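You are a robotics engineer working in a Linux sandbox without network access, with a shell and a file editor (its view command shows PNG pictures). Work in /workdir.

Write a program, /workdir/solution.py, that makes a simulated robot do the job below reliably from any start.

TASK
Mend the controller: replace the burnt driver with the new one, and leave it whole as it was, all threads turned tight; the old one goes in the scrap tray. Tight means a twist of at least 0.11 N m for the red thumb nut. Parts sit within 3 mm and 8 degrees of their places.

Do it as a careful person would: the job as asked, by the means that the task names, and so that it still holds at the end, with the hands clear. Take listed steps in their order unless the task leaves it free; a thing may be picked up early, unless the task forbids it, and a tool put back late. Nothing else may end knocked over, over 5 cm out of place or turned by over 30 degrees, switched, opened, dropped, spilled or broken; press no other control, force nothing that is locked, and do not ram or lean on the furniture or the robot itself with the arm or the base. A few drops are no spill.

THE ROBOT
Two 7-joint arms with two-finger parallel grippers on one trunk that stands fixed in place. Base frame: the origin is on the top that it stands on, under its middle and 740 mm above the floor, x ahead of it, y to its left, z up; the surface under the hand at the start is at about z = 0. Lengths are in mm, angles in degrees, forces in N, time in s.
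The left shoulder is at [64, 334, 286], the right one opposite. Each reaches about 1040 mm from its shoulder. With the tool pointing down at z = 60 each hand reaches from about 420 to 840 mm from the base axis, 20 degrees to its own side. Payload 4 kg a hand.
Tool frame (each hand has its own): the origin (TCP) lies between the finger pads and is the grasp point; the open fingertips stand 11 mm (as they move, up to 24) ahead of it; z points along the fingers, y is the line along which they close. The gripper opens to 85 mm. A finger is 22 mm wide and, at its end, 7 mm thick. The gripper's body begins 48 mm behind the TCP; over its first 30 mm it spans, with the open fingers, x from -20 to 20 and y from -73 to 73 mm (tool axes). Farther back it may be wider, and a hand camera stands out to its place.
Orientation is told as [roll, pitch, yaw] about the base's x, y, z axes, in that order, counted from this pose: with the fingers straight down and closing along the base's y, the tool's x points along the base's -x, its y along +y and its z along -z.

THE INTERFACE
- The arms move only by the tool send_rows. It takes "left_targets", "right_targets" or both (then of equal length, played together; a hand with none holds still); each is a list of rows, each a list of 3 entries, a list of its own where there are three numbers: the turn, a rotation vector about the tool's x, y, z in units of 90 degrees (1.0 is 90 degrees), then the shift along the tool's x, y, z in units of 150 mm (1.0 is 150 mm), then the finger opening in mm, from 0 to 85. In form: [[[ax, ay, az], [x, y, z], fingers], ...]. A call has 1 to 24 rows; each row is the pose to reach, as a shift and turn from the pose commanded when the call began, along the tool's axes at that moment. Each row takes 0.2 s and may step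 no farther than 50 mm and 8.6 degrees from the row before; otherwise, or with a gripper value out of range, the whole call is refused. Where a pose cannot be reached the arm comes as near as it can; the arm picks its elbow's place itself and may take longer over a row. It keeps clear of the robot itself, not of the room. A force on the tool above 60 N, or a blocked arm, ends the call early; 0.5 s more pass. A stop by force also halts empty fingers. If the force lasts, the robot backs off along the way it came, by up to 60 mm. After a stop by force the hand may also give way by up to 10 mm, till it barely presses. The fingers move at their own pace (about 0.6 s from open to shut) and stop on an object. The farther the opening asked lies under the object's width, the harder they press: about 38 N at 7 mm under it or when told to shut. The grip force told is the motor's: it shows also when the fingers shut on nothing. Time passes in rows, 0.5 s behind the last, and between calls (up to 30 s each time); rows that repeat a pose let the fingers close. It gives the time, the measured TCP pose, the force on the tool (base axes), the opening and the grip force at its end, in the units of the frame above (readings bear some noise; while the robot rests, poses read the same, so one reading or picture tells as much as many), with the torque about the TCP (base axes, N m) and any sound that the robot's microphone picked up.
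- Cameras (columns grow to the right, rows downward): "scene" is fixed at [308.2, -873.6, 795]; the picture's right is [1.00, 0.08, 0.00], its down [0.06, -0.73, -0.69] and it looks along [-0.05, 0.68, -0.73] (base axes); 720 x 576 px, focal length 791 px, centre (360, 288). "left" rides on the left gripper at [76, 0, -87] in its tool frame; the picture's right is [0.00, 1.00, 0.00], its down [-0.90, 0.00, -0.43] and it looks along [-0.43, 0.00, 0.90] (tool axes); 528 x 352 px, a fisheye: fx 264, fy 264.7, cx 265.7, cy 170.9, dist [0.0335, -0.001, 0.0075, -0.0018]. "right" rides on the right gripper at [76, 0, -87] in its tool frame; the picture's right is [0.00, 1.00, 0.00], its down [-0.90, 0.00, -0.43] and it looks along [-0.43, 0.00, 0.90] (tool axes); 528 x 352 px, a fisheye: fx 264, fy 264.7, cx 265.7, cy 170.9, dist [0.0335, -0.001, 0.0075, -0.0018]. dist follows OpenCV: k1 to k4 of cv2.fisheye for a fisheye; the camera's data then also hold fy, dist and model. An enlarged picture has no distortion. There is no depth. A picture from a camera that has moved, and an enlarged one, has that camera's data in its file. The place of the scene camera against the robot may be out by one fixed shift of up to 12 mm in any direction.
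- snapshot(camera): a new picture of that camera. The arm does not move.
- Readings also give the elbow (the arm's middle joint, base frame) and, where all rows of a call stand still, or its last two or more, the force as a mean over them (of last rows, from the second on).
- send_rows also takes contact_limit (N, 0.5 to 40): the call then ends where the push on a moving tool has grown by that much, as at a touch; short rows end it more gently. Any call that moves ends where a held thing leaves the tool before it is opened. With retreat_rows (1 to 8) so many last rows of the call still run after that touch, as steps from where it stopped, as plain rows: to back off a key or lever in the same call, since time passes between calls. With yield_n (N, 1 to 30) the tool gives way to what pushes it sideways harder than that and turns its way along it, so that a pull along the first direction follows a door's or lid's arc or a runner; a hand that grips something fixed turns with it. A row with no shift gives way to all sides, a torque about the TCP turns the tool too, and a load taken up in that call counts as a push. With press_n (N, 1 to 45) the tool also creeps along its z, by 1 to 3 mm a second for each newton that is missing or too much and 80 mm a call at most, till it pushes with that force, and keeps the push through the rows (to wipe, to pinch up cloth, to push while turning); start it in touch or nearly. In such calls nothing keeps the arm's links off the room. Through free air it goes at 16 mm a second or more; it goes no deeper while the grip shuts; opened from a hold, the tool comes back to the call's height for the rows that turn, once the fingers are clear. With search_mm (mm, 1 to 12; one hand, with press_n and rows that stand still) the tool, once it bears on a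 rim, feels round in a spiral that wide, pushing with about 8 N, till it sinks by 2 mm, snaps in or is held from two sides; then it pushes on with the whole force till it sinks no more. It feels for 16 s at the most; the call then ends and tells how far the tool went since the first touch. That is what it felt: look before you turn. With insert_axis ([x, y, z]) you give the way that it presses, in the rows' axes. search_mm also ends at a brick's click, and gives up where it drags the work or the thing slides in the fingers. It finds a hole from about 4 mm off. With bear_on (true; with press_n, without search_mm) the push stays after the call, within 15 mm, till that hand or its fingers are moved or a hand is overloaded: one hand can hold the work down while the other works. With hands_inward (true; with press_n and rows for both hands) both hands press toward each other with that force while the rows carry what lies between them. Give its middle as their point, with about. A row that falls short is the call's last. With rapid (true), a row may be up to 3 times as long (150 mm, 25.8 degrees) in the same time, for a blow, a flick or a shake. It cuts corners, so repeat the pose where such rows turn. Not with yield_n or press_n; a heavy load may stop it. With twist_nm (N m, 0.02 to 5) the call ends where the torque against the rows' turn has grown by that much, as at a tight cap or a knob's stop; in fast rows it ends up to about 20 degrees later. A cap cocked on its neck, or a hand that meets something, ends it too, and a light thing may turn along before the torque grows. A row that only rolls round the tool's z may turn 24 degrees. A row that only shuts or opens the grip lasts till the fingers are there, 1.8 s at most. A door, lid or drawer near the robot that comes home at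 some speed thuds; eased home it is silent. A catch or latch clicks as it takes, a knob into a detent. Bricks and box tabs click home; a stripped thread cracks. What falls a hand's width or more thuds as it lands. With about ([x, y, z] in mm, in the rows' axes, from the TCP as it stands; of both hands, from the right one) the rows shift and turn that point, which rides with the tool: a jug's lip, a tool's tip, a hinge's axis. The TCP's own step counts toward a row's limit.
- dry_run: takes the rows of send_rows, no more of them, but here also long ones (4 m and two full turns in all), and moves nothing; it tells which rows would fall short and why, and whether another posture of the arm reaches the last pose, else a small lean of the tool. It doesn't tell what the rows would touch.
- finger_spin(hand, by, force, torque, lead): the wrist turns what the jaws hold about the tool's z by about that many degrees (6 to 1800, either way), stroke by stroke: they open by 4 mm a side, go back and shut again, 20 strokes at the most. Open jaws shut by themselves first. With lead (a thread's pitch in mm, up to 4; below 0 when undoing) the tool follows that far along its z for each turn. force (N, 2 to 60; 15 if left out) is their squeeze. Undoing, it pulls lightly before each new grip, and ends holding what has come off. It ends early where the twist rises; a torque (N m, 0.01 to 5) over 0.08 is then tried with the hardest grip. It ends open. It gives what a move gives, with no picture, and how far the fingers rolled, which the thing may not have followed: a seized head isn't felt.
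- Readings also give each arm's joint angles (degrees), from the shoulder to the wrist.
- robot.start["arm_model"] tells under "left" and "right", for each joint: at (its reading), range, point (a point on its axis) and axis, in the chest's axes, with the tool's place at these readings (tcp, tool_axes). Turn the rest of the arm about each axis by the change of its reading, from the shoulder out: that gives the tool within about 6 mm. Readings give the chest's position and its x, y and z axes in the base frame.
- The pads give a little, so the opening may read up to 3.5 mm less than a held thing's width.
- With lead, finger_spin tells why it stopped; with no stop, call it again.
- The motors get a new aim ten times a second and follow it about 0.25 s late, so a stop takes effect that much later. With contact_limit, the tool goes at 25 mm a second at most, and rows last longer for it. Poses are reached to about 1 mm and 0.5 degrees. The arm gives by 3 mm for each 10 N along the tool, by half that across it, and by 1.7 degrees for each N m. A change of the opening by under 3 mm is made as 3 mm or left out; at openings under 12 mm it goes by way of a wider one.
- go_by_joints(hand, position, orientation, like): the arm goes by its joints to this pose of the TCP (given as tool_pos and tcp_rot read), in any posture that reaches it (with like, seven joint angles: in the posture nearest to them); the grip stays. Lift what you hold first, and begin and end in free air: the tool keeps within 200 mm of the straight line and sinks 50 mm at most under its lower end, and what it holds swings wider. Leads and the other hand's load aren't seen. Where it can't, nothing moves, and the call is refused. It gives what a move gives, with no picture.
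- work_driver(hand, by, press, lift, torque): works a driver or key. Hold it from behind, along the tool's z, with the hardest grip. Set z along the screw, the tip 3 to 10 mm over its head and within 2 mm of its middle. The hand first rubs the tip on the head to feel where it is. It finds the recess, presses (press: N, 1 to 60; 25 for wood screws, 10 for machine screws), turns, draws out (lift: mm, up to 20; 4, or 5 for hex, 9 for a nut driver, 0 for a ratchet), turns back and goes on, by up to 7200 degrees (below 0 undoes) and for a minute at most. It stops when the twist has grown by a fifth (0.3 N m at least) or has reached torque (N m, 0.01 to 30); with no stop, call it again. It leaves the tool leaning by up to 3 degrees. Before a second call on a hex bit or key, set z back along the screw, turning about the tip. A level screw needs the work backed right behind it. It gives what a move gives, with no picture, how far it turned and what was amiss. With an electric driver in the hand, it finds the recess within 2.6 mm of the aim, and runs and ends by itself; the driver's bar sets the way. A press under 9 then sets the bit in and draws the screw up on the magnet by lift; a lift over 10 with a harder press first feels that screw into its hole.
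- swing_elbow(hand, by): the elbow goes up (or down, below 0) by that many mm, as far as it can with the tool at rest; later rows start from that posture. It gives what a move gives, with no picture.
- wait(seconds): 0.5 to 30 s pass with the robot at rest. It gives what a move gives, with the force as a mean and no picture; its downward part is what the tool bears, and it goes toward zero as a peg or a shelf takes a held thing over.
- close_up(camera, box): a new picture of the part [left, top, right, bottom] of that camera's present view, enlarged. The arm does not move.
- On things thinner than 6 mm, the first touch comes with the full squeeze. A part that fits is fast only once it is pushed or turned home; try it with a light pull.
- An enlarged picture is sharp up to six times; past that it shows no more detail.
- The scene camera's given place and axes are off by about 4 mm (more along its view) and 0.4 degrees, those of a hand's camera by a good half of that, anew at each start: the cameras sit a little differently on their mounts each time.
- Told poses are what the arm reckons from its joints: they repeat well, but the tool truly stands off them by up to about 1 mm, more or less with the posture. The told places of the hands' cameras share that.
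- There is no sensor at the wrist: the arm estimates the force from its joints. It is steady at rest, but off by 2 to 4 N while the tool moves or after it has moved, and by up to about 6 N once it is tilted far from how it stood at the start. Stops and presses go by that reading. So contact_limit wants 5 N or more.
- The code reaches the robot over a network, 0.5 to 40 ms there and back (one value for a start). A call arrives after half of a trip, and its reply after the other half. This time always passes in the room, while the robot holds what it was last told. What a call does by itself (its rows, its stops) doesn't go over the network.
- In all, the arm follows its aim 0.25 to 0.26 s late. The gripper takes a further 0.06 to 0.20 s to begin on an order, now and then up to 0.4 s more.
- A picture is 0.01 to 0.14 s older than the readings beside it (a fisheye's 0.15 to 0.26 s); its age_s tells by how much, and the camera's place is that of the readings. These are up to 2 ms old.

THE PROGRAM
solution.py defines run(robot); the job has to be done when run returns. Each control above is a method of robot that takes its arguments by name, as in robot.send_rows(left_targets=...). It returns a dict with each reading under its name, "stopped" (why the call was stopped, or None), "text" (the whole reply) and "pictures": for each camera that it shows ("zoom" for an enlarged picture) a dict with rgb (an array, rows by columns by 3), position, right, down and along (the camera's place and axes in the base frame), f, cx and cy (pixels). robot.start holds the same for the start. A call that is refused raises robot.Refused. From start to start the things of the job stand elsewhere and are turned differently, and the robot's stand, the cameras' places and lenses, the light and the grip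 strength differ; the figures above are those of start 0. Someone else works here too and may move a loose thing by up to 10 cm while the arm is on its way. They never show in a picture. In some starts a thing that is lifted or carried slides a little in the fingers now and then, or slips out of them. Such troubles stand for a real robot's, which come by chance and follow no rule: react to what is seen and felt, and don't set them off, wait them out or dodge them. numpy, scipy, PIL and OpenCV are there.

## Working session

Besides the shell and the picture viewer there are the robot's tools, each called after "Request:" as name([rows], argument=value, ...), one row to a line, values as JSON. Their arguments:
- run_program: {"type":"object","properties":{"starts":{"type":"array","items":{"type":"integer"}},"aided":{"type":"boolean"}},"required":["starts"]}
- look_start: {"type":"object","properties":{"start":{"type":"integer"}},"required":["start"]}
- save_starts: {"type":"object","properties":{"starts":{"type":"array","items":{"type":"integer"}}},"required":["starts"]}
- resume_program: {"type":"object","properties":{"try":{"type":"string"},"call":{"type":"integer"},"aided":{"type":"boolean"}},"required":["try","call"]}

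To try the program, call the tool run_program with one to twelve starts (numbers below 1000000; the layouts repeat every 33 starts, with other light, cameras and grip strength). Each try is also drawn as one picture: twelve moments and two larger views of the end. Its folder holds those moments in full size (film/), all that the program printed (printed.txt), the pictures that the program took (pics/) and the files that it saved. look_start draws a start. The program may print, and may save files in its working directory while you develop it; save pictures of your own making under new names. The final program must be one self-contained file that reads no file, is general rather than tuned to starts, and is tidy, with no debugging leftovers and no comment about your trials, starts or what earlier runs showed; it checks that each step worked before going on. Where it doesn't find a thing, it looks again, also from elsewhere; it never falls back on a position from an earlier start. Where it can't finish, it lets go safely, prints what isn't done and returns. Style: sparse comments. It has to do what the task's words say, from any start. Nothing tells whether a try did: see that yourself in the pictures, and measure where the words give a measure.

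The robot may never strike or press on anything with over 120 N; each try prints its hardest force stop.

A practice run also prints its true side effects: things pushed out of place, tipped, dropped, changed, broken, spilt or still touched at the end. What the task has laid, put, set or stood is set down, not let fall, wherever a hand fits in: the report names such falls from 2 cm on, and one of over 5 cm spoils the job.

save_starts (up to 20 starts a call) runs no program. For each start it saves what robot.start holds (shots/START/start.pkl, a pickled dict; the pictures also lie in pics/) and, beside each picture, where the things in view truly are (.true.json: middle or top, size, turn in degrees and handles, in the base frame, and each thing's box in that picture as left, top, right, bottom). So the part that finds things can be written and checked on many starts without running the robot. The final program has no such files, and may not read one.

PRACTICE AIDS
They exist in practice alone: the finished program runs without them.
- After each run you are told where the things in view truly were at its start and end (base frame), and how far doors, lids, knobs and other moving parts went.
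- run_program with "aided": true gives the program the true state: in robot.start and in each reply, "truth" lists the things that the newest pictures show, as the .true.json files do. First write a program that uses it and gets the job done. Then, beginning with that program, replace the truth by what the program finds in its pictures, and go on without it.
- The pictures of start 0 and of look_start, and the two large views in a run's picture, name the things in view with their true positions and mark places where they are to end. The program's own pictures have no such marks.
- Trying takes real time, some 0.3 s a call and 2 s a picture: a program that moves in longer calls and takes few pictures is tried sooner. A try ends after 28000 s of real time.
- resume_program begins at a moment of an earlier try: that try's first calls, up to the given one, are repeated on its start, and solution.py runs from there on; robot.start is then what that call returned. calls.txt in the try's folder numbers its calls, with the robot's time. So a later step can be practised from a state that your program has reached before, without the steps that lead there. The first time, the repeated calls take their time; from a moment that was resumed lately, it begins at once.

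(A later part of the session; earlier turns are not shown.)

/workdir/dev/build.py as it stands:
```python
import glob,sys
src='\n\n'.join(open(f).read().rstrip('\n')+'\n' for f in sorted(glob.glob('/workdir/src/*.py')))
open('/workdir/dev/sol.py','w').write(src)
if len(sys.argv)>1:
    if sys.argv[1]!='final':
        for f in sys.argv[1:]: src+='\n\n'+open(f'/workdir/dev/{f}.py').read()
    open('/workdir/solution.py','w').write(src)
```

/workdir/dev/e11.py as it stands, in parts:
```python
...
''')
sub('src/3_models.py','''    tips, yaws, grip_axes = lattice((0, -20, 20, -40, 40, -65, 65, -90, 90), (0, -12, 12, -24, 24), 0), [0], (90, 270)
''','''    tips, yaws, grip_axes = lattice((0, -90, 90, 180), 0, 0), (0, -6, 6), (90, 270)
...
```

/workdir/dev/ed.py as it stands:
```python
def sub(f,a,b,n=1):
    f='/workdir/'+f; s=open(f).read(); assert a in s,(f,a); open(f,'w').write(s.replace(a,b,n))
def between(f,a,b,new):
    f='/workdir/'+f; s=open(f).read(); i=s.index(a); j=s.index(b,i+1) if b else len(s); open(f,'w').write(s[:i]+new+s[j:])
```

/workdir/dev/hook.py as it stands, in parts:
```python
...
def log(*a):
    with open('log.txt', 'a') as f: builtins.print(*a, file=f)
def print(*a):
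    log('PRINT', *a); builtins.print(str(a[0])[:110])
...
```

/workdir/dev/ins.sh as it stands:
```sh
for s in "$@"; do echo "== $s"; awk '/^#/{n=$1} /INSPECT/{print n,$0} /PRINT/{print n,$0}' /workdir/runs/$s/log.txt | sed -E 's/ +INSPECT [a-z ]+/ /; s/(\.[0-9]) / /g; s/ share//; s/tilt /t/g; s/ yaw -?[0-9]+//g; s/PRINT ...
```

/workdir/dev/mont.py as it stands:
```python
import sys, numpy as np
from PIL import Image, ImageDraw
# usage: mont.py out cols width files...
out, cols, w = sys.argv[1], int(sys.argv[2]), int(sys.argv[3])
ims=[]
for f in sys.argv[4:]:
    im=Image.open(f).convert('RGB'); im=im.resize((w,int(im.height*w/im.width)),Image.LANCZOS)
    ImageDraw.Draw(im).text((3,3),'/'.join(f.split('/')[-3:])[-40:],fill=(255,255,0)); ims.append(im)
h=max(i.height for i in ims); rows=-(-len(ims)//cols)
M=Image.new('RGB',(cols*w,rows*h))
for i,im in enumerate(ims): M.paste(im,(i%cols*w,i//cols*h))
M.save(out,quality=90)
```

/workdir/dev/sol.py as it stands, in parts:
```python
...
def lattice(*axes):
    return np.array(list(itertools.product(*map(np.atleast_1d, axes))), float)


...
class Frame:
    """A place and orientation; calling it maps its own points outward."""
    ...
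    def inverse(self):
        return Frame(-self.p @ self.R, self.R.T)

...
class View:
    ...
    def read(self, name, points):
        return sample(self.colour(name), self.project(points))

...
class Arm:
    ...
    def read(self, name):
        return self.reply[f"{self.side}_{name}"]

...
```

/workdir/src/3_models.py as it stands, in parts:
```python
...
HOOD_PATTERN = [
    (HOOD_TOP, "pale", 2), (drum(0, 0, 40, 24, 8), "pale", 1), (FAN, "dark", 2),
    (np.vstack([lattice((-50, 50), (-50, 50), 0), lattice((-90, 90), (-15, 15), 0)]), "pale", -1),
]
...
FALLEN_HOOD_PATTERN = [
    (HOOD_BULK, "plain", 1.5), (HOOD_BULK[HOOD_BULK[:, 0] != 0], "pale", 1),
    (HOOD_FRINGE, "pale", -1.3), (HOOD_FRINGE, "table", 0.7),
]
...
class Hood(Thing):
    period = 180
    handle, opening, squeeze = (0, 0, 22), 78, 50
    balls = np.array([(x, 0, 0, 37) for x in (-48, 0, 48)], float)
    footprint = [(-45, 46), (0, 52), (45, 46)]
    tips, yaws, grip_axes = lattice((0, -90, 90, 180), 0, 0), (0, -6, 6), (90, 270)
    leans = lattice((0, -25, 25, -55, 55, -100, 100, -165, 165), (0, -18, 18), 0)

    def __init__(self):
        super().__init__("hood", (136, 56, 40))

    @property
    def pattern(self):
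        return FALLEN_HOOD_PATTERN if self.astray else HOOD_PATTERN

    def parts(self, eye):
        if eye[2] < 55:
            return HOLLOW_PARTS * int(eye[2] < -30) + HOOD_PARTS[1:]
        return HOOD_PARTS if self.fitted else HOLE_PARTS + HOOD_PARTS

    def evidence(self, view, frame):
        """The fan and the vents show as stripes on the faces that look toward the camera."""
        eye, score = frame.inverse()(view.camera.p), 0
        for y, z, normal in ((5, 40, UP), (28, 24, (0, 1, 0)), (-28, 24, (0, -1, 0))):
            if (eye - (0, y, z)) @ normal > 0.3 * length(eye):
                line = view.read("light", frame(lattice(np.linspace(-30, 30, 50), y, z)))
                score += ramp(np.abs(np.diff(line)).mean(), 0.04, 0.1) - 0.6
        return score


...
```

```bash
cd /workdir; cat > /tmp/e.py <<'EOF'
import sys; sys.path.insert(0,'dev')
from ed import *
sub('src/3_models.py','''    balls = np.array([(x, 0, 0, 37) for x in (-48, 0, 48)], float)
''','')
sub('src/3_models.py','''        return FALLEN_HOOD_PATTERN if self.astray else HOOD_PATTERN
''','''        return FALLEN_HOOD_PATTERN if self.astray else HOOD_PATTERN

    @property
    def balls(self):
        """Spheres that cover it, in the frame of the hand that holds it."""
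        held = self.held or Frame(self.handle).inverse()
        return np.column_stack([held(lattice((-45, 0, 45), 0, 22)), np.full(3, 37)])
''')
EOF
python3 /tmp/e.py; python3 dev/build.py hook hooddrops
```

```text
(no output)
```

Request:
run_program(starts=[149,22,44,28,37,56,24,19], aided=true)

```text
start 149: the program ran to its end; ended at 569 s after 268 calls; force stops 0; side effects: ctl hood is still touched; picture: runs/048_start149/film.png
truly, at the start (base frame, mm): plotter controller middle [206.0, -260.0, 33.0], turned -62.0 degrees; fan hood middle [206.0, -260.0, 36.0], turned -62.0 degrees; driver middle [178.0, -468.0, 11.0], turned 110.0 degrees; red thumb nut middle [179.0, -211.0, 63.0], turned -62.0 degrees; red thumb nut middle [232.0, -310.0, 63.0], turned -62.0 degrees; scrap tray top [358.0, -348.0, 4.0], turned 129.0 degrees; leaflet middle [390.0, -29.0, 133.0], turned -30.0 degrees; spares holder middle [325.0, -474.0, 6.0], turned -45.0 degrees; scrap tray middle [358.0, -348.0, 14.0], turned 129.0 degrees
truly, at the end (base frame, mm): plotter controller middle [204.0, -260.0, 33.0], turned -61.0 degrees; fan hood middle [136.0, -295.0, 34.0], turned -66.0 degrees; driver middle [188.0, -232.0, 34.0], turned -61.0 degrees; driver middle [220.0, -288.0, 34.0], turned -61.0 degrees; driver middle [178.0, -468.0, 11.0], turned 110.0 degrees; red thumb nut middle [305.0, -173.0, 7.0], turned 94.0 degrees; red thumb nut middle [370.0, -199.0, 7.0], turned 75.0 degrees; burnt driver middle [204.0, -260.0, 34.0], turned -61.0 degrees; scrap tray top [358.0, -348.0, 4.0], turned 129.0 degrees; leaflet middle [390.0, -29.0, 133.0], turned -30.0 degrees
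drop: the hood slipped out
drop: there is no room to turn the hood over
drop: there is no room to turn the hood over
drop: there is no room to turn the hood over
drop: there is no room to turn the hood over
drop: there is no room to turn the hood over
drop: there is no room to turn the hood over
Not done: drop; drop; end

start 22: the program ran to its end; ended at 587 s after 315 calls; force stops 0; side effects: none; picture: runs/048_start22/film.png
truly, at the start (base frame, mm): plotter controller middle [151.0, -181.0, 33.0], turned -62.0 degrees; fan hood middle [151.0, -181.0, 36.0], turned -62.0 degrees; driver middle [234.0, -313.0, 11.0], turned 99.0 degrees; red thumb nut middle [125.0, -132.0, 63.0], turned -62.0 degrees; red thumb nut middle [178.0, -230.0, 63.0], turned -62.0 degrees; scrap tray top [322.0, -267.0, 4.0], turned 54.0 degrees; leaflet middle [535.0, -137.0, 133.0], turned -34.0 degrees; spares holder middle [325.0, -474.0, 6.0], turned -45.0 degrees; scrap tray middle [322.0, -267.0, 14.0], turned 54.0 degrees
truly, at the end (base frame, mm): plotter controller middle [150.0, -182.0, 33.0], turned -61.0 degrees; fan hood middle [122.0, -279.0, 20.0], turned -51.0 degrees; driver middle [135.0, -154.0, 34.0], turned -61.0 degrees; driver middle [166.0, -210.0, 34.0], turned -61.0 degrees; driver middle [234.0, -313.0, 11.0], turned 99.0 degrees; red thumb nut middle [240.0, -108.0, 7.0], turned 99.0 degrees; red thumb nut middle [236.0, -17.0, 7.0], turned 101.0 degrees; burnt driver middle [150.0, -182.0, 34.0], turned -61.0 degrees; scrap tray top [322.0, -267.0, 4.0], turned 54.0 degrees
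off: the thumb nut slipped out
drop: there is no room to turn the hood over
drop: the hood is nowhere to be seen
drop: the hood is nowhere to be seen
drop: there is no room to turn the hood over
drop: the hood is nowhere to be seen
drop: there is no room to turn the hood over
Not done: drop; end

start 44: the program ran to its end; ended at 675 s after 339 calls; force stops 0; side effects: none; picture: runs/048_start44/film.png
truly, at the start (base frame, mm): plotter controller middle [101.0, -138.0, 33.0], turned -20.0 degrees; fan hood middle [101.0, -138.0, 36.0], turned -20.0 degrees; driver middle [306.0, -275.0, 11.0], turned -89.0 degrees; red thumb nut middle [48.0, -119.0, 63.0], turned -20.0 degrees; red thumb nut middle [153.0, -157.0, 63.0], turned -20.0 degrees; scrap tray top [366.0, -371.0, 4.0], turned -54.0 degrees; leaflet middle [521.0, -66.0, 133.0], turned -43.0 degrees; spares holder middle [325.0, -474.0, 6.0], turned -45.0 degrees; scrap tray middle [366.0, -371.0, 14.0], turned -54.0 degrees
truly, at the end (base frame, mm): plotter controller middle [101.0, -138.0, 33.0], turned -20.0 degrees; fan hood middle [138.0, -6.0, 20.0], turned 161.0 degrees; driver middle [71.0, -127.0, 34.0], turned -20.0 degrees; driver middle [131.0, -149.0, 34.0], turned -20.0 degrees; driver middle [306.0, -275.0, 11.0], turned -89.0 degrees; red thumb nut middle [257.0, -145.0, 7.0], turned 148.0 degrees; red thumb nut middle [245.0, -37.0, 7.0], turned 120.0 degrees; burnt driver middle [101.0, -138.0, 34.0], turned -20.0 degrees; scrap tray top [366.0, -371.0, 4.0], turned -54.0 degrees; leaflet middle [521.0, -66.0, 133.0], turned -43.0 degrees
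drop: the hood slipped out
drop: the hood slipped out
end: the right arm has no clear way there
end: the right arm has no clear way there
end: the right arm has no clear way there
end: the right arm has no clear way there
end: the right arm has no clear way there
end: the right arm has no clear way there
Not done: end

start 28: the program ran to its end; ended at 420 s after 206 calls; force stops 0; side effects: ctl nut on the floor; picture: runs/048_start28/film.png
truly, at the start (base frame, mm): plotter controller middle [123.0, -90.0, 33.0], turned 2.0 degrees; fan hood middle [123.0, -90.0, 36.0], turned 2.0 degrees; driver middle [316.0, -368.0, 11.0], turned -159.0 degrees; red thumb nut middle [68.0, -92.0, 63.0], turned 2.0 degrees; red thumb nut middle [179.0, -88.0, 63.0], turned 2.0 degrees; scrap tray top [283.0, -247.0, 4.0], turned -16.0 degrees; leaflet middle [378.0, 44.0, 133.0], turned -47.0 degrees; scrap tray middle [283.0, -247.0, 14.0], turned -16.0 degrees; spares holder middle [254.0, -403.0, 6.0], turned -45.0 degrees
truly, at the end (base frame, mm): plotter controller middle [123.0, -90.0, 33.0], turned 2.0 degrees; fan hood middle [123.0, -90.0, 36.0], turned 2.0 degrees; driver middle [316.0, -368.0, 11.0], turned -159.0 degrees; red thumb nut middle [277.0, -109.0, 7.0], turned 164.0 degrees; scrap tray top [283.0, -247.0, 4.0], turned -16.0 degrees; leaflet middle [378.0, 44.0, 133.0], turned -47.0 degrees
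off: the thumb nut slipped out
off: the thumb nut is nowhere to be seen
off: the thumb nut is nowhere to be seen
off: the thumb nut is nowhere to be seen
off: the thumb nut is nowhere to be seen
off: the thumb nut is nowhere to be seen
Not done: off; drop; drop; drop; drop; end

start 37: the program ran to its end; ended at 688 s after 350 calls; force stops 0; side effects: none; picture: runs/048_start37/film.png
truly, at the start (base frame, mm): plotter controller middle [132.0, 133.0, 33.0], turned -163.0 degrees; fan hood middle [132.0, 133.0, 36.0], turned -163.0 degrees; driver middle [157.0, 38.0, 11.0], turned 28.0 degrees; red thumb nut middle [186.0, 149.0, 63.0], turned -163.0 degrees; red thumb nut middle [79.0, 117.0, 63.0], turned -163.0 degrees; scrap tray top [225.0, -75.0, 4.0], turned -90.0 degrees; leaflet middle [472.0, 164.0, 133.0], turned -77.0 degrees; scrap tray middle [225.0, -75.0, 14.0], turned -90.0 degrees; spares holder middle [95.0, -65.0, 6.0], turned -90.0 degrees
truly, at the end (base frame, mm): plotter controller middle [133.0, 130.0, 33.0], turned -163.0 degrees; fan hood middle [234.0, 386.0, 20.0], turned 39.0 degrees; driver middle [164.0, 140.0, 34.0], turned -163.0 degrees; driver middle [103.0, 121.0, 34.0], turned -163.0 degrees; driver middle [164.0, 80.0, 11.0], turned -71.0 degrees; red thumb nut middle [277.0, 288.0, 7.0], turned -26.0 degrees; red thumb nut middle [277.0, 198.0, 7.0], turned -52.0 degrees; burnt driver middle [133.0, 130.0, 34.0], turned -163.0 degrees; scrap tray top [225.0, -76.0, 4.0], turned -90.0 degrees; leaflet middle [472.0, 164.0, 133.0], turned -77.0 degrees
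drop: the fingers missed the hood
The controller is mended.

start 56: the program ran to its end; ended at 646 s after 328 calls; force stops 0; side effects: none; picture: runs/048_start56/film.png
truly, at the start (base frame, mm): plotter controller middle [180.0, -202.0, 33.0], turned -86.0 degrees; fan hood middle [180.0, -202.0, 36.0], turned -86.0 degrees; driver middle [338.0, -328.0, 11.0], turned -111.0 degrees; red thumb nut middle [175.0, -146.0, 63.0], turned -86.0 degrees; red thumb nut middle [184.0, -257.0, 63.0], turned -86.0 degrees; scrap tray top [424.0, -389.0, 4.0], turned -45.0 degrees; leaflet middle [328.0, -31.0, 133.0], turned -52.0 degrees; scrap tray middle [424.0, -389.0, 14.0], turned -45.0 degrees; spares holder middle [325.0, -474.0, 6.0], turned -45.0 degrees
truly, at the end (base frame, mm): plotter controller middle [178.0, -202.0, 33.0], turned -85.0 degrees; fan hood middle [-12.0, -163.0, 20.0], turned -100.0 degrees; driver middle [175.0, -170.0, 34.0], turned -85.0 degrees; driver middle [181.0, -234.0, 34.0], turned -85.0 degrees; driver middle [338.0, -328.0, 11.0], turned -111.0 degrees; red thumb nut middle [263.0, -249.0, 7.0], turned 117.0 degrees; red thumb nut middle [250.0, -354.0, 7.0], turned 106.0 degrees; burnt driver middle [178.0, -202.0, 34.0], turned -85.0 degrees; scrap tray top [424.0, -389.0, 4.0], turned -45.0 degrees; leaflet middle [329.0, -30.0, 133.0], turned -51.0 degrees
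The controller is mended.

start 24: the program ran to its end; ended at 663 s after 370 calls; force stops 0; side effects: none; picture: runs/048_start24/film.png
truly, at the start (base frame, mm): plotter controller middle [194.0, -109.0, 33.0], turned -46.0 degrees; fan hood middle [194.0, -109.0, 36.0], turned -46.0 degrees; driver middle [312.0, -574.0, 11.0], turned 58.0 degrees; red thumb nut middle [155.0, -69.0, 63.0], turned -46.0 degrees; red thumb nut middle [233.0, -150.0, 63.0], turned -46.0 degrees; scrap tray top [238.0, -320.0, 4.0], turned -109.0 degrees; leaflet middle [334.0, 7.0, 133.0], turned -46.0 degrees; spares holder middle [325.0, -474.0, 6.0], turned -45.0 degrees; scrap tray middle [238.0, -320.0, 14.0], turned -109.0 degrees
truly, at the end (base frame, mm): plotter controller middle [193.0, -110.0, 33.0], turned -46.0 degrees; fan hood middle [248.0, -65.0, 33.0], turned 134.0 degrees; driver middle [171.0, -87.0, 34.0], turned -47.0 degrees; driver middle [215.0, -133.0, 34.0], turned -46.0 degrees; driver middle [312.0, -574.0, 11.0], turned 58.0 degrees; red thumb nut middle [312.0, -198.0, 7.0], turned 101.0 degrees; red thumb nut middle [366.0, -270.0, 7.0], turned 102.0 degrees; burnt driver middle [193.0, -110.0, 33.0], turned -47.0 degrees; scrap tray top [238.0, -320.0, 4.0], turned -109.0 degrees; leaflet middle [337.0, 9.0, 133.0], turned -46.0 degrees
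drop: the hood is nowhere to be seen
drop: the fingers missed the hood
drop: the fingers missed the hood
drop: the hood is nowhere to be seen
drop: the hood is nowhere to be seen
drop: the fingers missed the hood
Not done: drop; drop; end

start 19: the program ran to its end; ended at 550 s after 285 calls; force stops 0; side effects: none; picture: runs/048_start19/film.png
truly, at the start (base frame, mm): plotter controller middle [201.0, 188.0, 33.0], turned -142.0 degrees; fan hood middle [201.0, 188.0, 36.0], turned -142.0 degrees; driver middle [187.0, -142.0, 11.0], turned -49.0 degrees; red thumb nut middle [245.0, 222.0, 63.0], turned -142.0 degrees; red thumb nut middle [156.0, 153.0, 63.0], turned -142.0 degrees; scrap tray top [230.0, -28.0, 4.0], turned 14.0 degrees; leaflet middle [460.0, -56.0, 133.0], turned -105.0 degrees; scrap tray middle [230.0, -28.0, 14.0], turned 14.0 degrees
truly, at the end (base frame, mm): plotter controller middle [202.0, 185.0, 33.0], turned -142.0 degrees; fan hood middle [474.0, 271.0, 20.0], turned -160.0 degrees; driver middle [228.0, 204.0, 34.0], turned -142.0 degrees; driver middle [177.0, 165.0, 34.0], turned -142.0 degrees; driver middle [187.0, -142.0, 11.0], turned -49.0 degrees; red thumb nut middle [365.0, 184.0, 7.0], turned -34.0 degrees; red thumb nut middle [307.0, 95.0, 7.0], turned -10.0 degrees; burnt driver middle [202.0, 185.0, 34.0], turned -142.0 degrees; scrap tray top [230.0, -28.0, 4.0], turned 14.0 degrees; leaflet middle [463.0, -57.0, 133.0], turned -106.0 degrees; scrap tray middle [230.0, -28.0, 14.0], turned 14.0 degrees
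The controller is mended.
```

```bash
cd /workdir; for d in runs/0{2,3,4}*; do if [ -f $d/printed.txt ] && grep -q "slipped out" $d/printed.txt; then echo "$(basename $d) $(grep -c 'slipped out' $d/printed.txt) $(grep 'slipped out' $d/printed.txt | sed 's/.*: the//; s/slipped out//' | sort | uniq | tr '\n' ',') $(grep -c 'def _steps' $d/solution.py) $(tail -1 $d/printed.txt | cut -c1-24)"; fi; done; echo; for n in $(ls runs | cut -c1-3 | sort -u | tail -28); do echo -n "$n:$(ls -d runs/${n}_* | wc -l)$(grep -l 'def _steps' runs/${n}_*/solution.py | head -1 | sed 's/.*/s/') "; done
```

```text
024_start25 1  hood , 0 The controller is mended
026_start2 1  thumb nut , 1 Not done: drop; drop; dr
027_start1 1  thumb nut , 0 Not done: put the hood b
027_start13 1  hood , 0 Not done: take off the h
027_start15 1  hood , 0 The controller is mended
028_start2 1  thumb nut , 1 The controller is mended
028_start5 1  new driver , 1 The controller is mended
028_start8 1  new driver , 1 Not done: drop; drop; en
029_start44 1  hood , 0 Not done: put the hood b
031_start13 2  hood , 1 Not done: end
031_start15 2  hood , 1 The controller is mended
032_start48 1  burnt driver , 0 Not done: put the burnt 
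032_start49 2  new driver , thumb nut , 0 The controller is mended
032_start51 1  thumb nut , 0 The controller is mended
032_start52 2  hood , thumb nut , 0 The controller is mended
032_start54 2  new driver , 0 The controller is mended
032_start55 2  burnt driver , hood , 0 Not done: put the burnt 
032_start56 3  burnt driver , hood , 0 Not done: put the burnt 
032_start57 3  new driver , 0 Not done: fit the new dr
032_start58 1  thumb nut , 0 The controller is mended
032_start59 2  burnt driver , 0 Not done: put the burnt 
035_start78 1  burnt driver , 0 The controller is mended
035_start82 2  burnt driver , thumb nut , 0 The controller is mended
036_start100 1  thumb nut , 0 The controller is mended
039_start5 1  hood , 0 The controller is mended
040_start110 1  hood , 0 The controller is mended
040_start115 1  new driver , 0 The controller is mended
045_start144 1  hood , 0 The controller is mended
045_start149 1  hood , 0 Not done: take off the h
046_start22 1  thumb nut , 1 Not done: off; off; drop
047_start14 1  thumb nut , 1 The controller is mended
047_start149 2  hood , 1 Not done: drop; drop; en
047_start9 5  hood , 1 The controller is mended
048_start149 1  hood , 1 Not done: drop; drop; en
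048_start22 1  thumb nut , 1 Not done: drop; end
048_start28 1  thumb nut , 1 Not done: off; drop; dro
048_start44 2  hood , 1 Not done: end

020:1 021:8 022:1 023:12 024:12 025:1 026:6s 027:12 028:6s 029:12 030:6s 031:6s 032:12 033:1 034:12 035:11 036:12 037:1 038:1 039:10 040:12 041:10s 043:5s 044:12 045:12 046:6s 047:8s 048:8s 
```

```bash
cd /workdir; N=60 bash dev/ins.sh 048_start149 048_start22 048_start44 048_start24 | cut -c1-1500; python3 dev/mont.py pics/m.jpg 2 700 runs/048_start149/film/11* runs/048_start22/film/11* runs/048_start44/film/11* runs/048_start24/film/11*; grep NOROUTE runs/048_start44/log.txt
```

```text
== 048_start149
#120 PRINT drop True;#130 276 -134 29 t164 true 278 -134 27 t165;#139  hood slipped out;#146 298 -220 20 t180 true 297 -220 20 t180;#171 445 -602 28 t90 true 446 -603 28 t90;#193 552 -317 20 t0 true 551 -317 20 t0;#220 PRINT drop True;#235 133 -294 33 t115 true 136 -295 34 t115;#235 re is no room to turn the hood over;#243 132 -294 32 t115 true 136 -295 34 t115;#243 re is no room to turn the hood over;#249 133 -294 32 t115 true 136 -295 34 t115;#249 re is no room to turn the hood over;#255 132 -294 31 t115 true 136 -295 34 t115;#255 re is no room to turn the hood over;#261 132 -294 32 t115 true 136 -295 34 t115;#261 re is no room to turn the hood over;#267 133 -294 33 t115 true 136 -295 34 t115;#267 re is no room to turn the hood over;#268 PRINT Not done: drop; drop; end;
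== 048_start22
#97  thumb nut slipped out;#105 236 -17 6 t0 true 236 -17 7 t0;#114 PRINT drop True;#124 134 -185 46 t21 true 135 -186 45 t21;#144 -38 -163 20 t0 true -39 -164 20 t0;#156 PRINT drop True;#166 139 -195 45 t22 true 139 -196 44 t20;#187 -39 -163 20 t0 true -39 -164 20 t0;#201 PRINT drop True;#213 119 -278 20 t180 true 122 -279 20 t180;#213 re is no room to turn the hood over;#219 147 -278 52 NONE true 122 -279 20 t180;#239  hood is nowhere to be seen;#248 139 -278 52 NONE true 122 -279 20 t180;#272  hood is nowhere to be seen;#281 121 -280 20 t180 true 122 -279 20 t180;#281 re is no room to turn the hood over;#287 133 -274 20 NONE true 122 -279 20 t180;#308  hood is nowhere to be seen;#314 119 -278 20 t180 true 122 -279 20 t180;#314 re is no room to turn the hood over;#315 PRINT Not done: drop; end;
== 048_start44
#104 PRINT drop True;#115 26 -219 20 t180 true 26 -220 20 t180;#140 168 48 28 t90 true 169 49 28 t90;#161 173 67 20 t0 true 173 67 20 t0;#171 PRINT drop True;#182 174 -41 20 t180 true 175 -40 27 t174;#206 173 45 28 t90 true 173 46 28 t90;#228 176 63 20 t0 true 176 62 20 t0;#235  hood slipped out;#242 196 3 20 t0 true 197 3 20 t0;#258 PRINT drop True;#268 57 -135 49 t22 true 57 -135 49 t22;#273  hood slipped out;#280 55 -134 49 t21 true 55 -135 49 t22;#299 397 -222 20 t0 true 397 -223 20 t0;#309 PRINT drop True;#320 137 -7 20 t180 true 138 -7 20 t180;#328  right arm has no clear way there;#329  right arm has no clear way there;#330  right arm has no clear way there;#331  right arm has no clear way there;#333  right arm has no clear way there;#334  right arm has no clear way there;#339 PRINT Not done: end;
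== 048_start24
#104 PRINT drop True;#115 179 -101 48 t6 true 179 -101 47 t5;#136 -228 17 20 t0 true -229 18 20 t0;#151 PRINT drop True;#171 239 -81 36 NONE true 247 -65 33 t146;#192  hood is nowhere to be seen;#198 196 -101 60 NONE true 247 -65 33 t146;#212 187 -119 20 t0 true 247 -65 33 t146;#220  fingers missed the hood;#232 181 -125 28 t90 true 248 -65 33 t144;#238  fingers missed the hood;#255 231 -90 28 NONE true 248 -65 33 t144;#279 333 -480 44 NONE true 248 -65 33 t144;#302  hood is nowhere to be seen;#308 201 -104 52 NONE true 248 -65 33 t144;#336  hood is nowhere to be seen;#346 197 -93 68 NONE true 248 -65 33 t144;#362 242 -70 36 t162 true 248 -65 33 t144;#369  fingers missed the hood;#370 PRINT Not done: drop; drop; end;
   NOROUTE right 157.9 14.2 32.0 -199.2 -0.0 -> 483.4 -535.9 48.0 -200.0 -0.0 12.7 64.0 12.7 64.0
   NOROUTE right 157.9 14.2 32.0 -199.2 -0.0 -> 188.5 111.3 48.0 -200.0 -0.0 12.7 45.7 12.7 56.2
   NOROUTE right 157.9 14.2 32.0 -199.2 -0.0 -> 170.5 129.3 48.0 -200.0 -0.0 12.7 27.1 12.7 64.0
   NOROUTE right 157.9 14.2 32.0 -199.2 -0.0 -> 188.5 147.3 48.0 -200.0 -0.0 12.7 19.8 12.7 64.0
   NOROUTE right 157.9 14.2 32.0 -199.2 -0.0 -> 206.5 165.3 48.0 -200.0 -0.0 12.7 3.4 12.7 64.0
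   NOROUTE right 157.9 14.2 32.0 -199.2 -0.0 -> 170.5 165.3 48.0 -200.0 -0.0 12.7 20.7 12.7 64.0
   NOROUTE right 157.9 14.2 32.0 -199.2 -0.0 -> 152.5 147.3 48.0 -200.0 -0.0 12.7 28.3 12.7 64.0
```

View /workdir/pics/m.jpg

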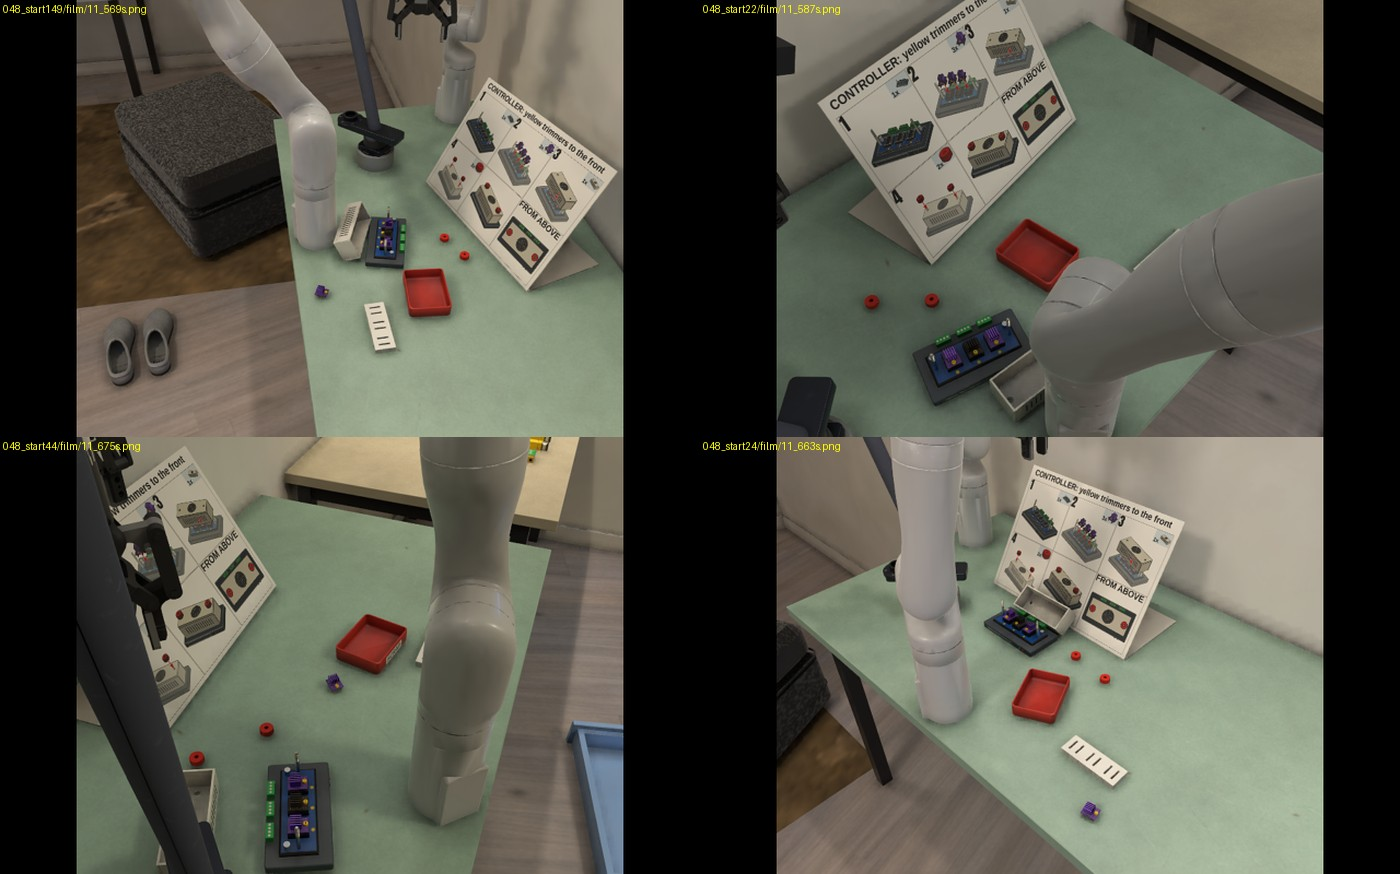

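```bash
cd /workdir; cat > dev/slips.py <<'EOF'
import glob,re
for f in sorted(glob.glob('/workdir/runs/0[234]*/log.txt')):
    if '032_' in f: continue
    L=open(f).read().split('\n')
    for i,l in enumerate(L):
        if 'slipped out' in l:
            c=[x for x in L[:i] if x.startswith('#') and ' p ' in x][-2:]
            g=lambda x:(x.split()[2].split('/')[-1],[int(float(v)) for v in re.search(r' p (\S+) (\S+) (\S+)',x).groups()])
            ins=[x for x in L[i:] if 'INSPECT' in x][:1]
            print(f.split('/')[-2],l.split('the ')[-1][:8],*map(g,c),ins and ins[0].split('true')[-1][:26])
EOF
python3 dev/slips.py
```

```text
024_start25 hood sli ('fingers', [347, 0, 42]) ('follow', [321, 64, 130]) []
026_start2 thumb nu ('rise', [465, 459, 51]) ('follow', [458, 450, 126])  455 415 7 tilt 180 yaw 20
027_start1 thumb nu ('rise', [95, -71, 99]) ('follow', [222, -54, 57])  146 -156 7 tilt 180 yaw 5
027_start13 hood sli ('rise', [61, 180, 92]) ('follow', [168, 125, 129]) []
027_start15 hood sli ('fingers', [132, -145, 41]) ('follow', [139, -144, 130])  125 -148 20 tilt 0 yaw -7
028_start2 thumb nu ('follow', [380, 340, 129]) ('follow', [466, 521, 39])  440 545 7 tilt 180 yaw -1
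028_start5 new driv ('rise', [253, 182, 51]) ('follow', [44, -96, 129])  81 -117 10 tilt 106 yaw 5
028_start8 new driv ('fingers', [255, -197, 26]) ('rise', [255, -197, 50])  204 -198 11 tilt 0 yaw 90
029_start44 hood sli ('fingers', [203, 34, 42]) ('follow', [195, 22, 129]) []
031_start13 hood sli ('fingers', [324, -15, 41]) ('follow', [322, 37, 130])  289 -12 20 tilt 180 yaw -
031_start13 hood sli ('fingers', [319, -14, 42]) ('follow', [317, 54, 129])  368 -26 28 tilt 90 yaw -9
031_start15 hood sli ('fingers', [462, -252, 42]) ('follow', [462, -252, 130])  451 -255 20 tilt 0 yaw -7
031_start15 hood sli ('fingers', [450, -255, 41]) ('follow', [446, -253, 129])  408 -279 28 tilt 90 yaw -
035_start78 burnt dr ('rise', [233, -300, 87]) ('follow', [314, -160, 112])  250 -198 11 tilt 180 yaw 
035_start82 thumb nu ('raise_elbow', [312, -180, 42]) ('lower', [312, -179, 37])  310 -179 7 tilt 0 yaw 132
035_start82 burnt dr ('rise', [241, -271, 86]) ('follow', [384, -250, 106])  328 -199 10 tilt 106 yaw 
039_start5 hood sli ('fingers', [258, 467, 41]) ('follow', [312, 445, 129])  257 441 20 tilt 0 yaw -23
040_start110 hood sli ('fingers', [221, 34, 42]) ('follow', [214, 11, 130])  217 38 20 tilt 0 yaw 40
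040_start115 new driv ('fingers', [170, -126, 39]) ('follow', [188, -167, 130])  176 -144 11 tilt 0 yaw -9
045_start144 hood sli ('fingers', [230, -299, 58]) ('rise', [230, -299, 81])  230 -300 36 tilt 0 yaw -9
045_start149 hood sli ('rise', [202, -259, 81]) ('follow', [308, -275, 129])  316 -206 26 tilt 166 yaw 
046_start22 thumb nu ('rise', [124, -131, 99]) ('follow', [240, -107, 57])  229 -59 11 tilt 90 yaw -5
047_start14 thumb nu ('raise_elbow', [347, 108, 42]) ('lower', [347, 108, 38])  343 126 10 tilt 90 yaw -1
047_start149 hood sli ('fingers', [498, -530, 62]) ('follow', [474, -489, 105])  485 -494 20 tilt 180 yaw 
047_start149 hood sli ('follow', [466, -11, 390]) ('follow', [470, -332, 130])  529 -249 20 tilt 180 yaw 
047_start9 hood sli ('rise', [254, -236, 92]) ('follow', [218, -136, 129])  237 -124 28 tilt 167 yaw 
047_start9 hood sli ('fingers', [442, -611, 62]) ('follow', [508, -525, 147])  510 -518 28 tilt 90 yaw 1
047_start9 hood sli ('fingers', [508, -517, 62]) ('follow', [472, -565, 147])  509 -513 28 tilt 90 yaw 1
047_start9 hood sli ('fingers', [211, 50, 41]) ('follow', [174, 33, 129])  178 40 20 tilt 0 yaw 77
047_start9 hood sli ('fingers', [250, -166, 52]) ('follow', [272, -195, 137])  271 -148 20 tilt 180 yaw 
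048_start149 hood sli ('fingers', [268, -155, 68]) ('follow', [325, -271, 137])  297 -220 20 tilt 180 yaw 
048_start22 thumb nu ('raise_elbow', [240, -17, 42]) ('lower', [240, -18, 41])  236 -17 7 tilt 0 yaw 101
048_start28 thumb nu ('rise', [178, -87, 99]) ('follow', [168, -198, 42]) []
048_start44 hood sli ('fingers', [176, 62, 42]) ('follow', [215, -28, 130])  197 3 20 tilt 0 yaw 71
048_start44 hood sli ('fingers', [53, -136, 70]) ('rise', [53, -135, 90])  55 -135 49 tilt 22 yaw 15
```

```bash
cd /workdir; cat > /tmp/e.py <<'EOF'
import sys; sys.path.insert(0,'dev')
from ed import *
sub('src/3_models.py','''[held(lattice((-45, 0, 45), 0, 22)), np.full(3, 37)]''','''[held(lattice((-50, 0, 50), (-10, 10), 22)), np.full(6, 26)]''')
EOF
python3 /tmp/e.py; python3 dev/build.py hook; cp -r src bak/src_049; cat dev/sum.py
```

```text
import re,glob,sys
for d in sorted(glob.glob(f'/workdir/runs/{sys.argv[1]}_start*')):
    L=open(d+'/log.txt').read()
    up=[l.split(' q ')[1].split()[:3] for l in L.split('\n') if 'go_upright' in l and ' q ' in l]
    push=len(re.findall(r"fit_spare/rise.*limit': (29|34)",L)); touch=len(re.findall(r"touch_socket/lower.*limit",L))
    print(d.split('start')[1],*(f'{k}={v}' for k,v in dict(up=up,ref=L.count('REFUSED'),noroute=L.count('NOROUTE'),push=push-1,touch=touch>3 and touch,nomeas=len(re.findall(r'MEASURE .* False',L)),noheld=len(re.findall(r'HELD .* False',L)),nocal=len(re.findall(r'CAL .* False',L)),nuttry=L.count('holds_fast/rise')-2).items() if v),end=' | ')
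```

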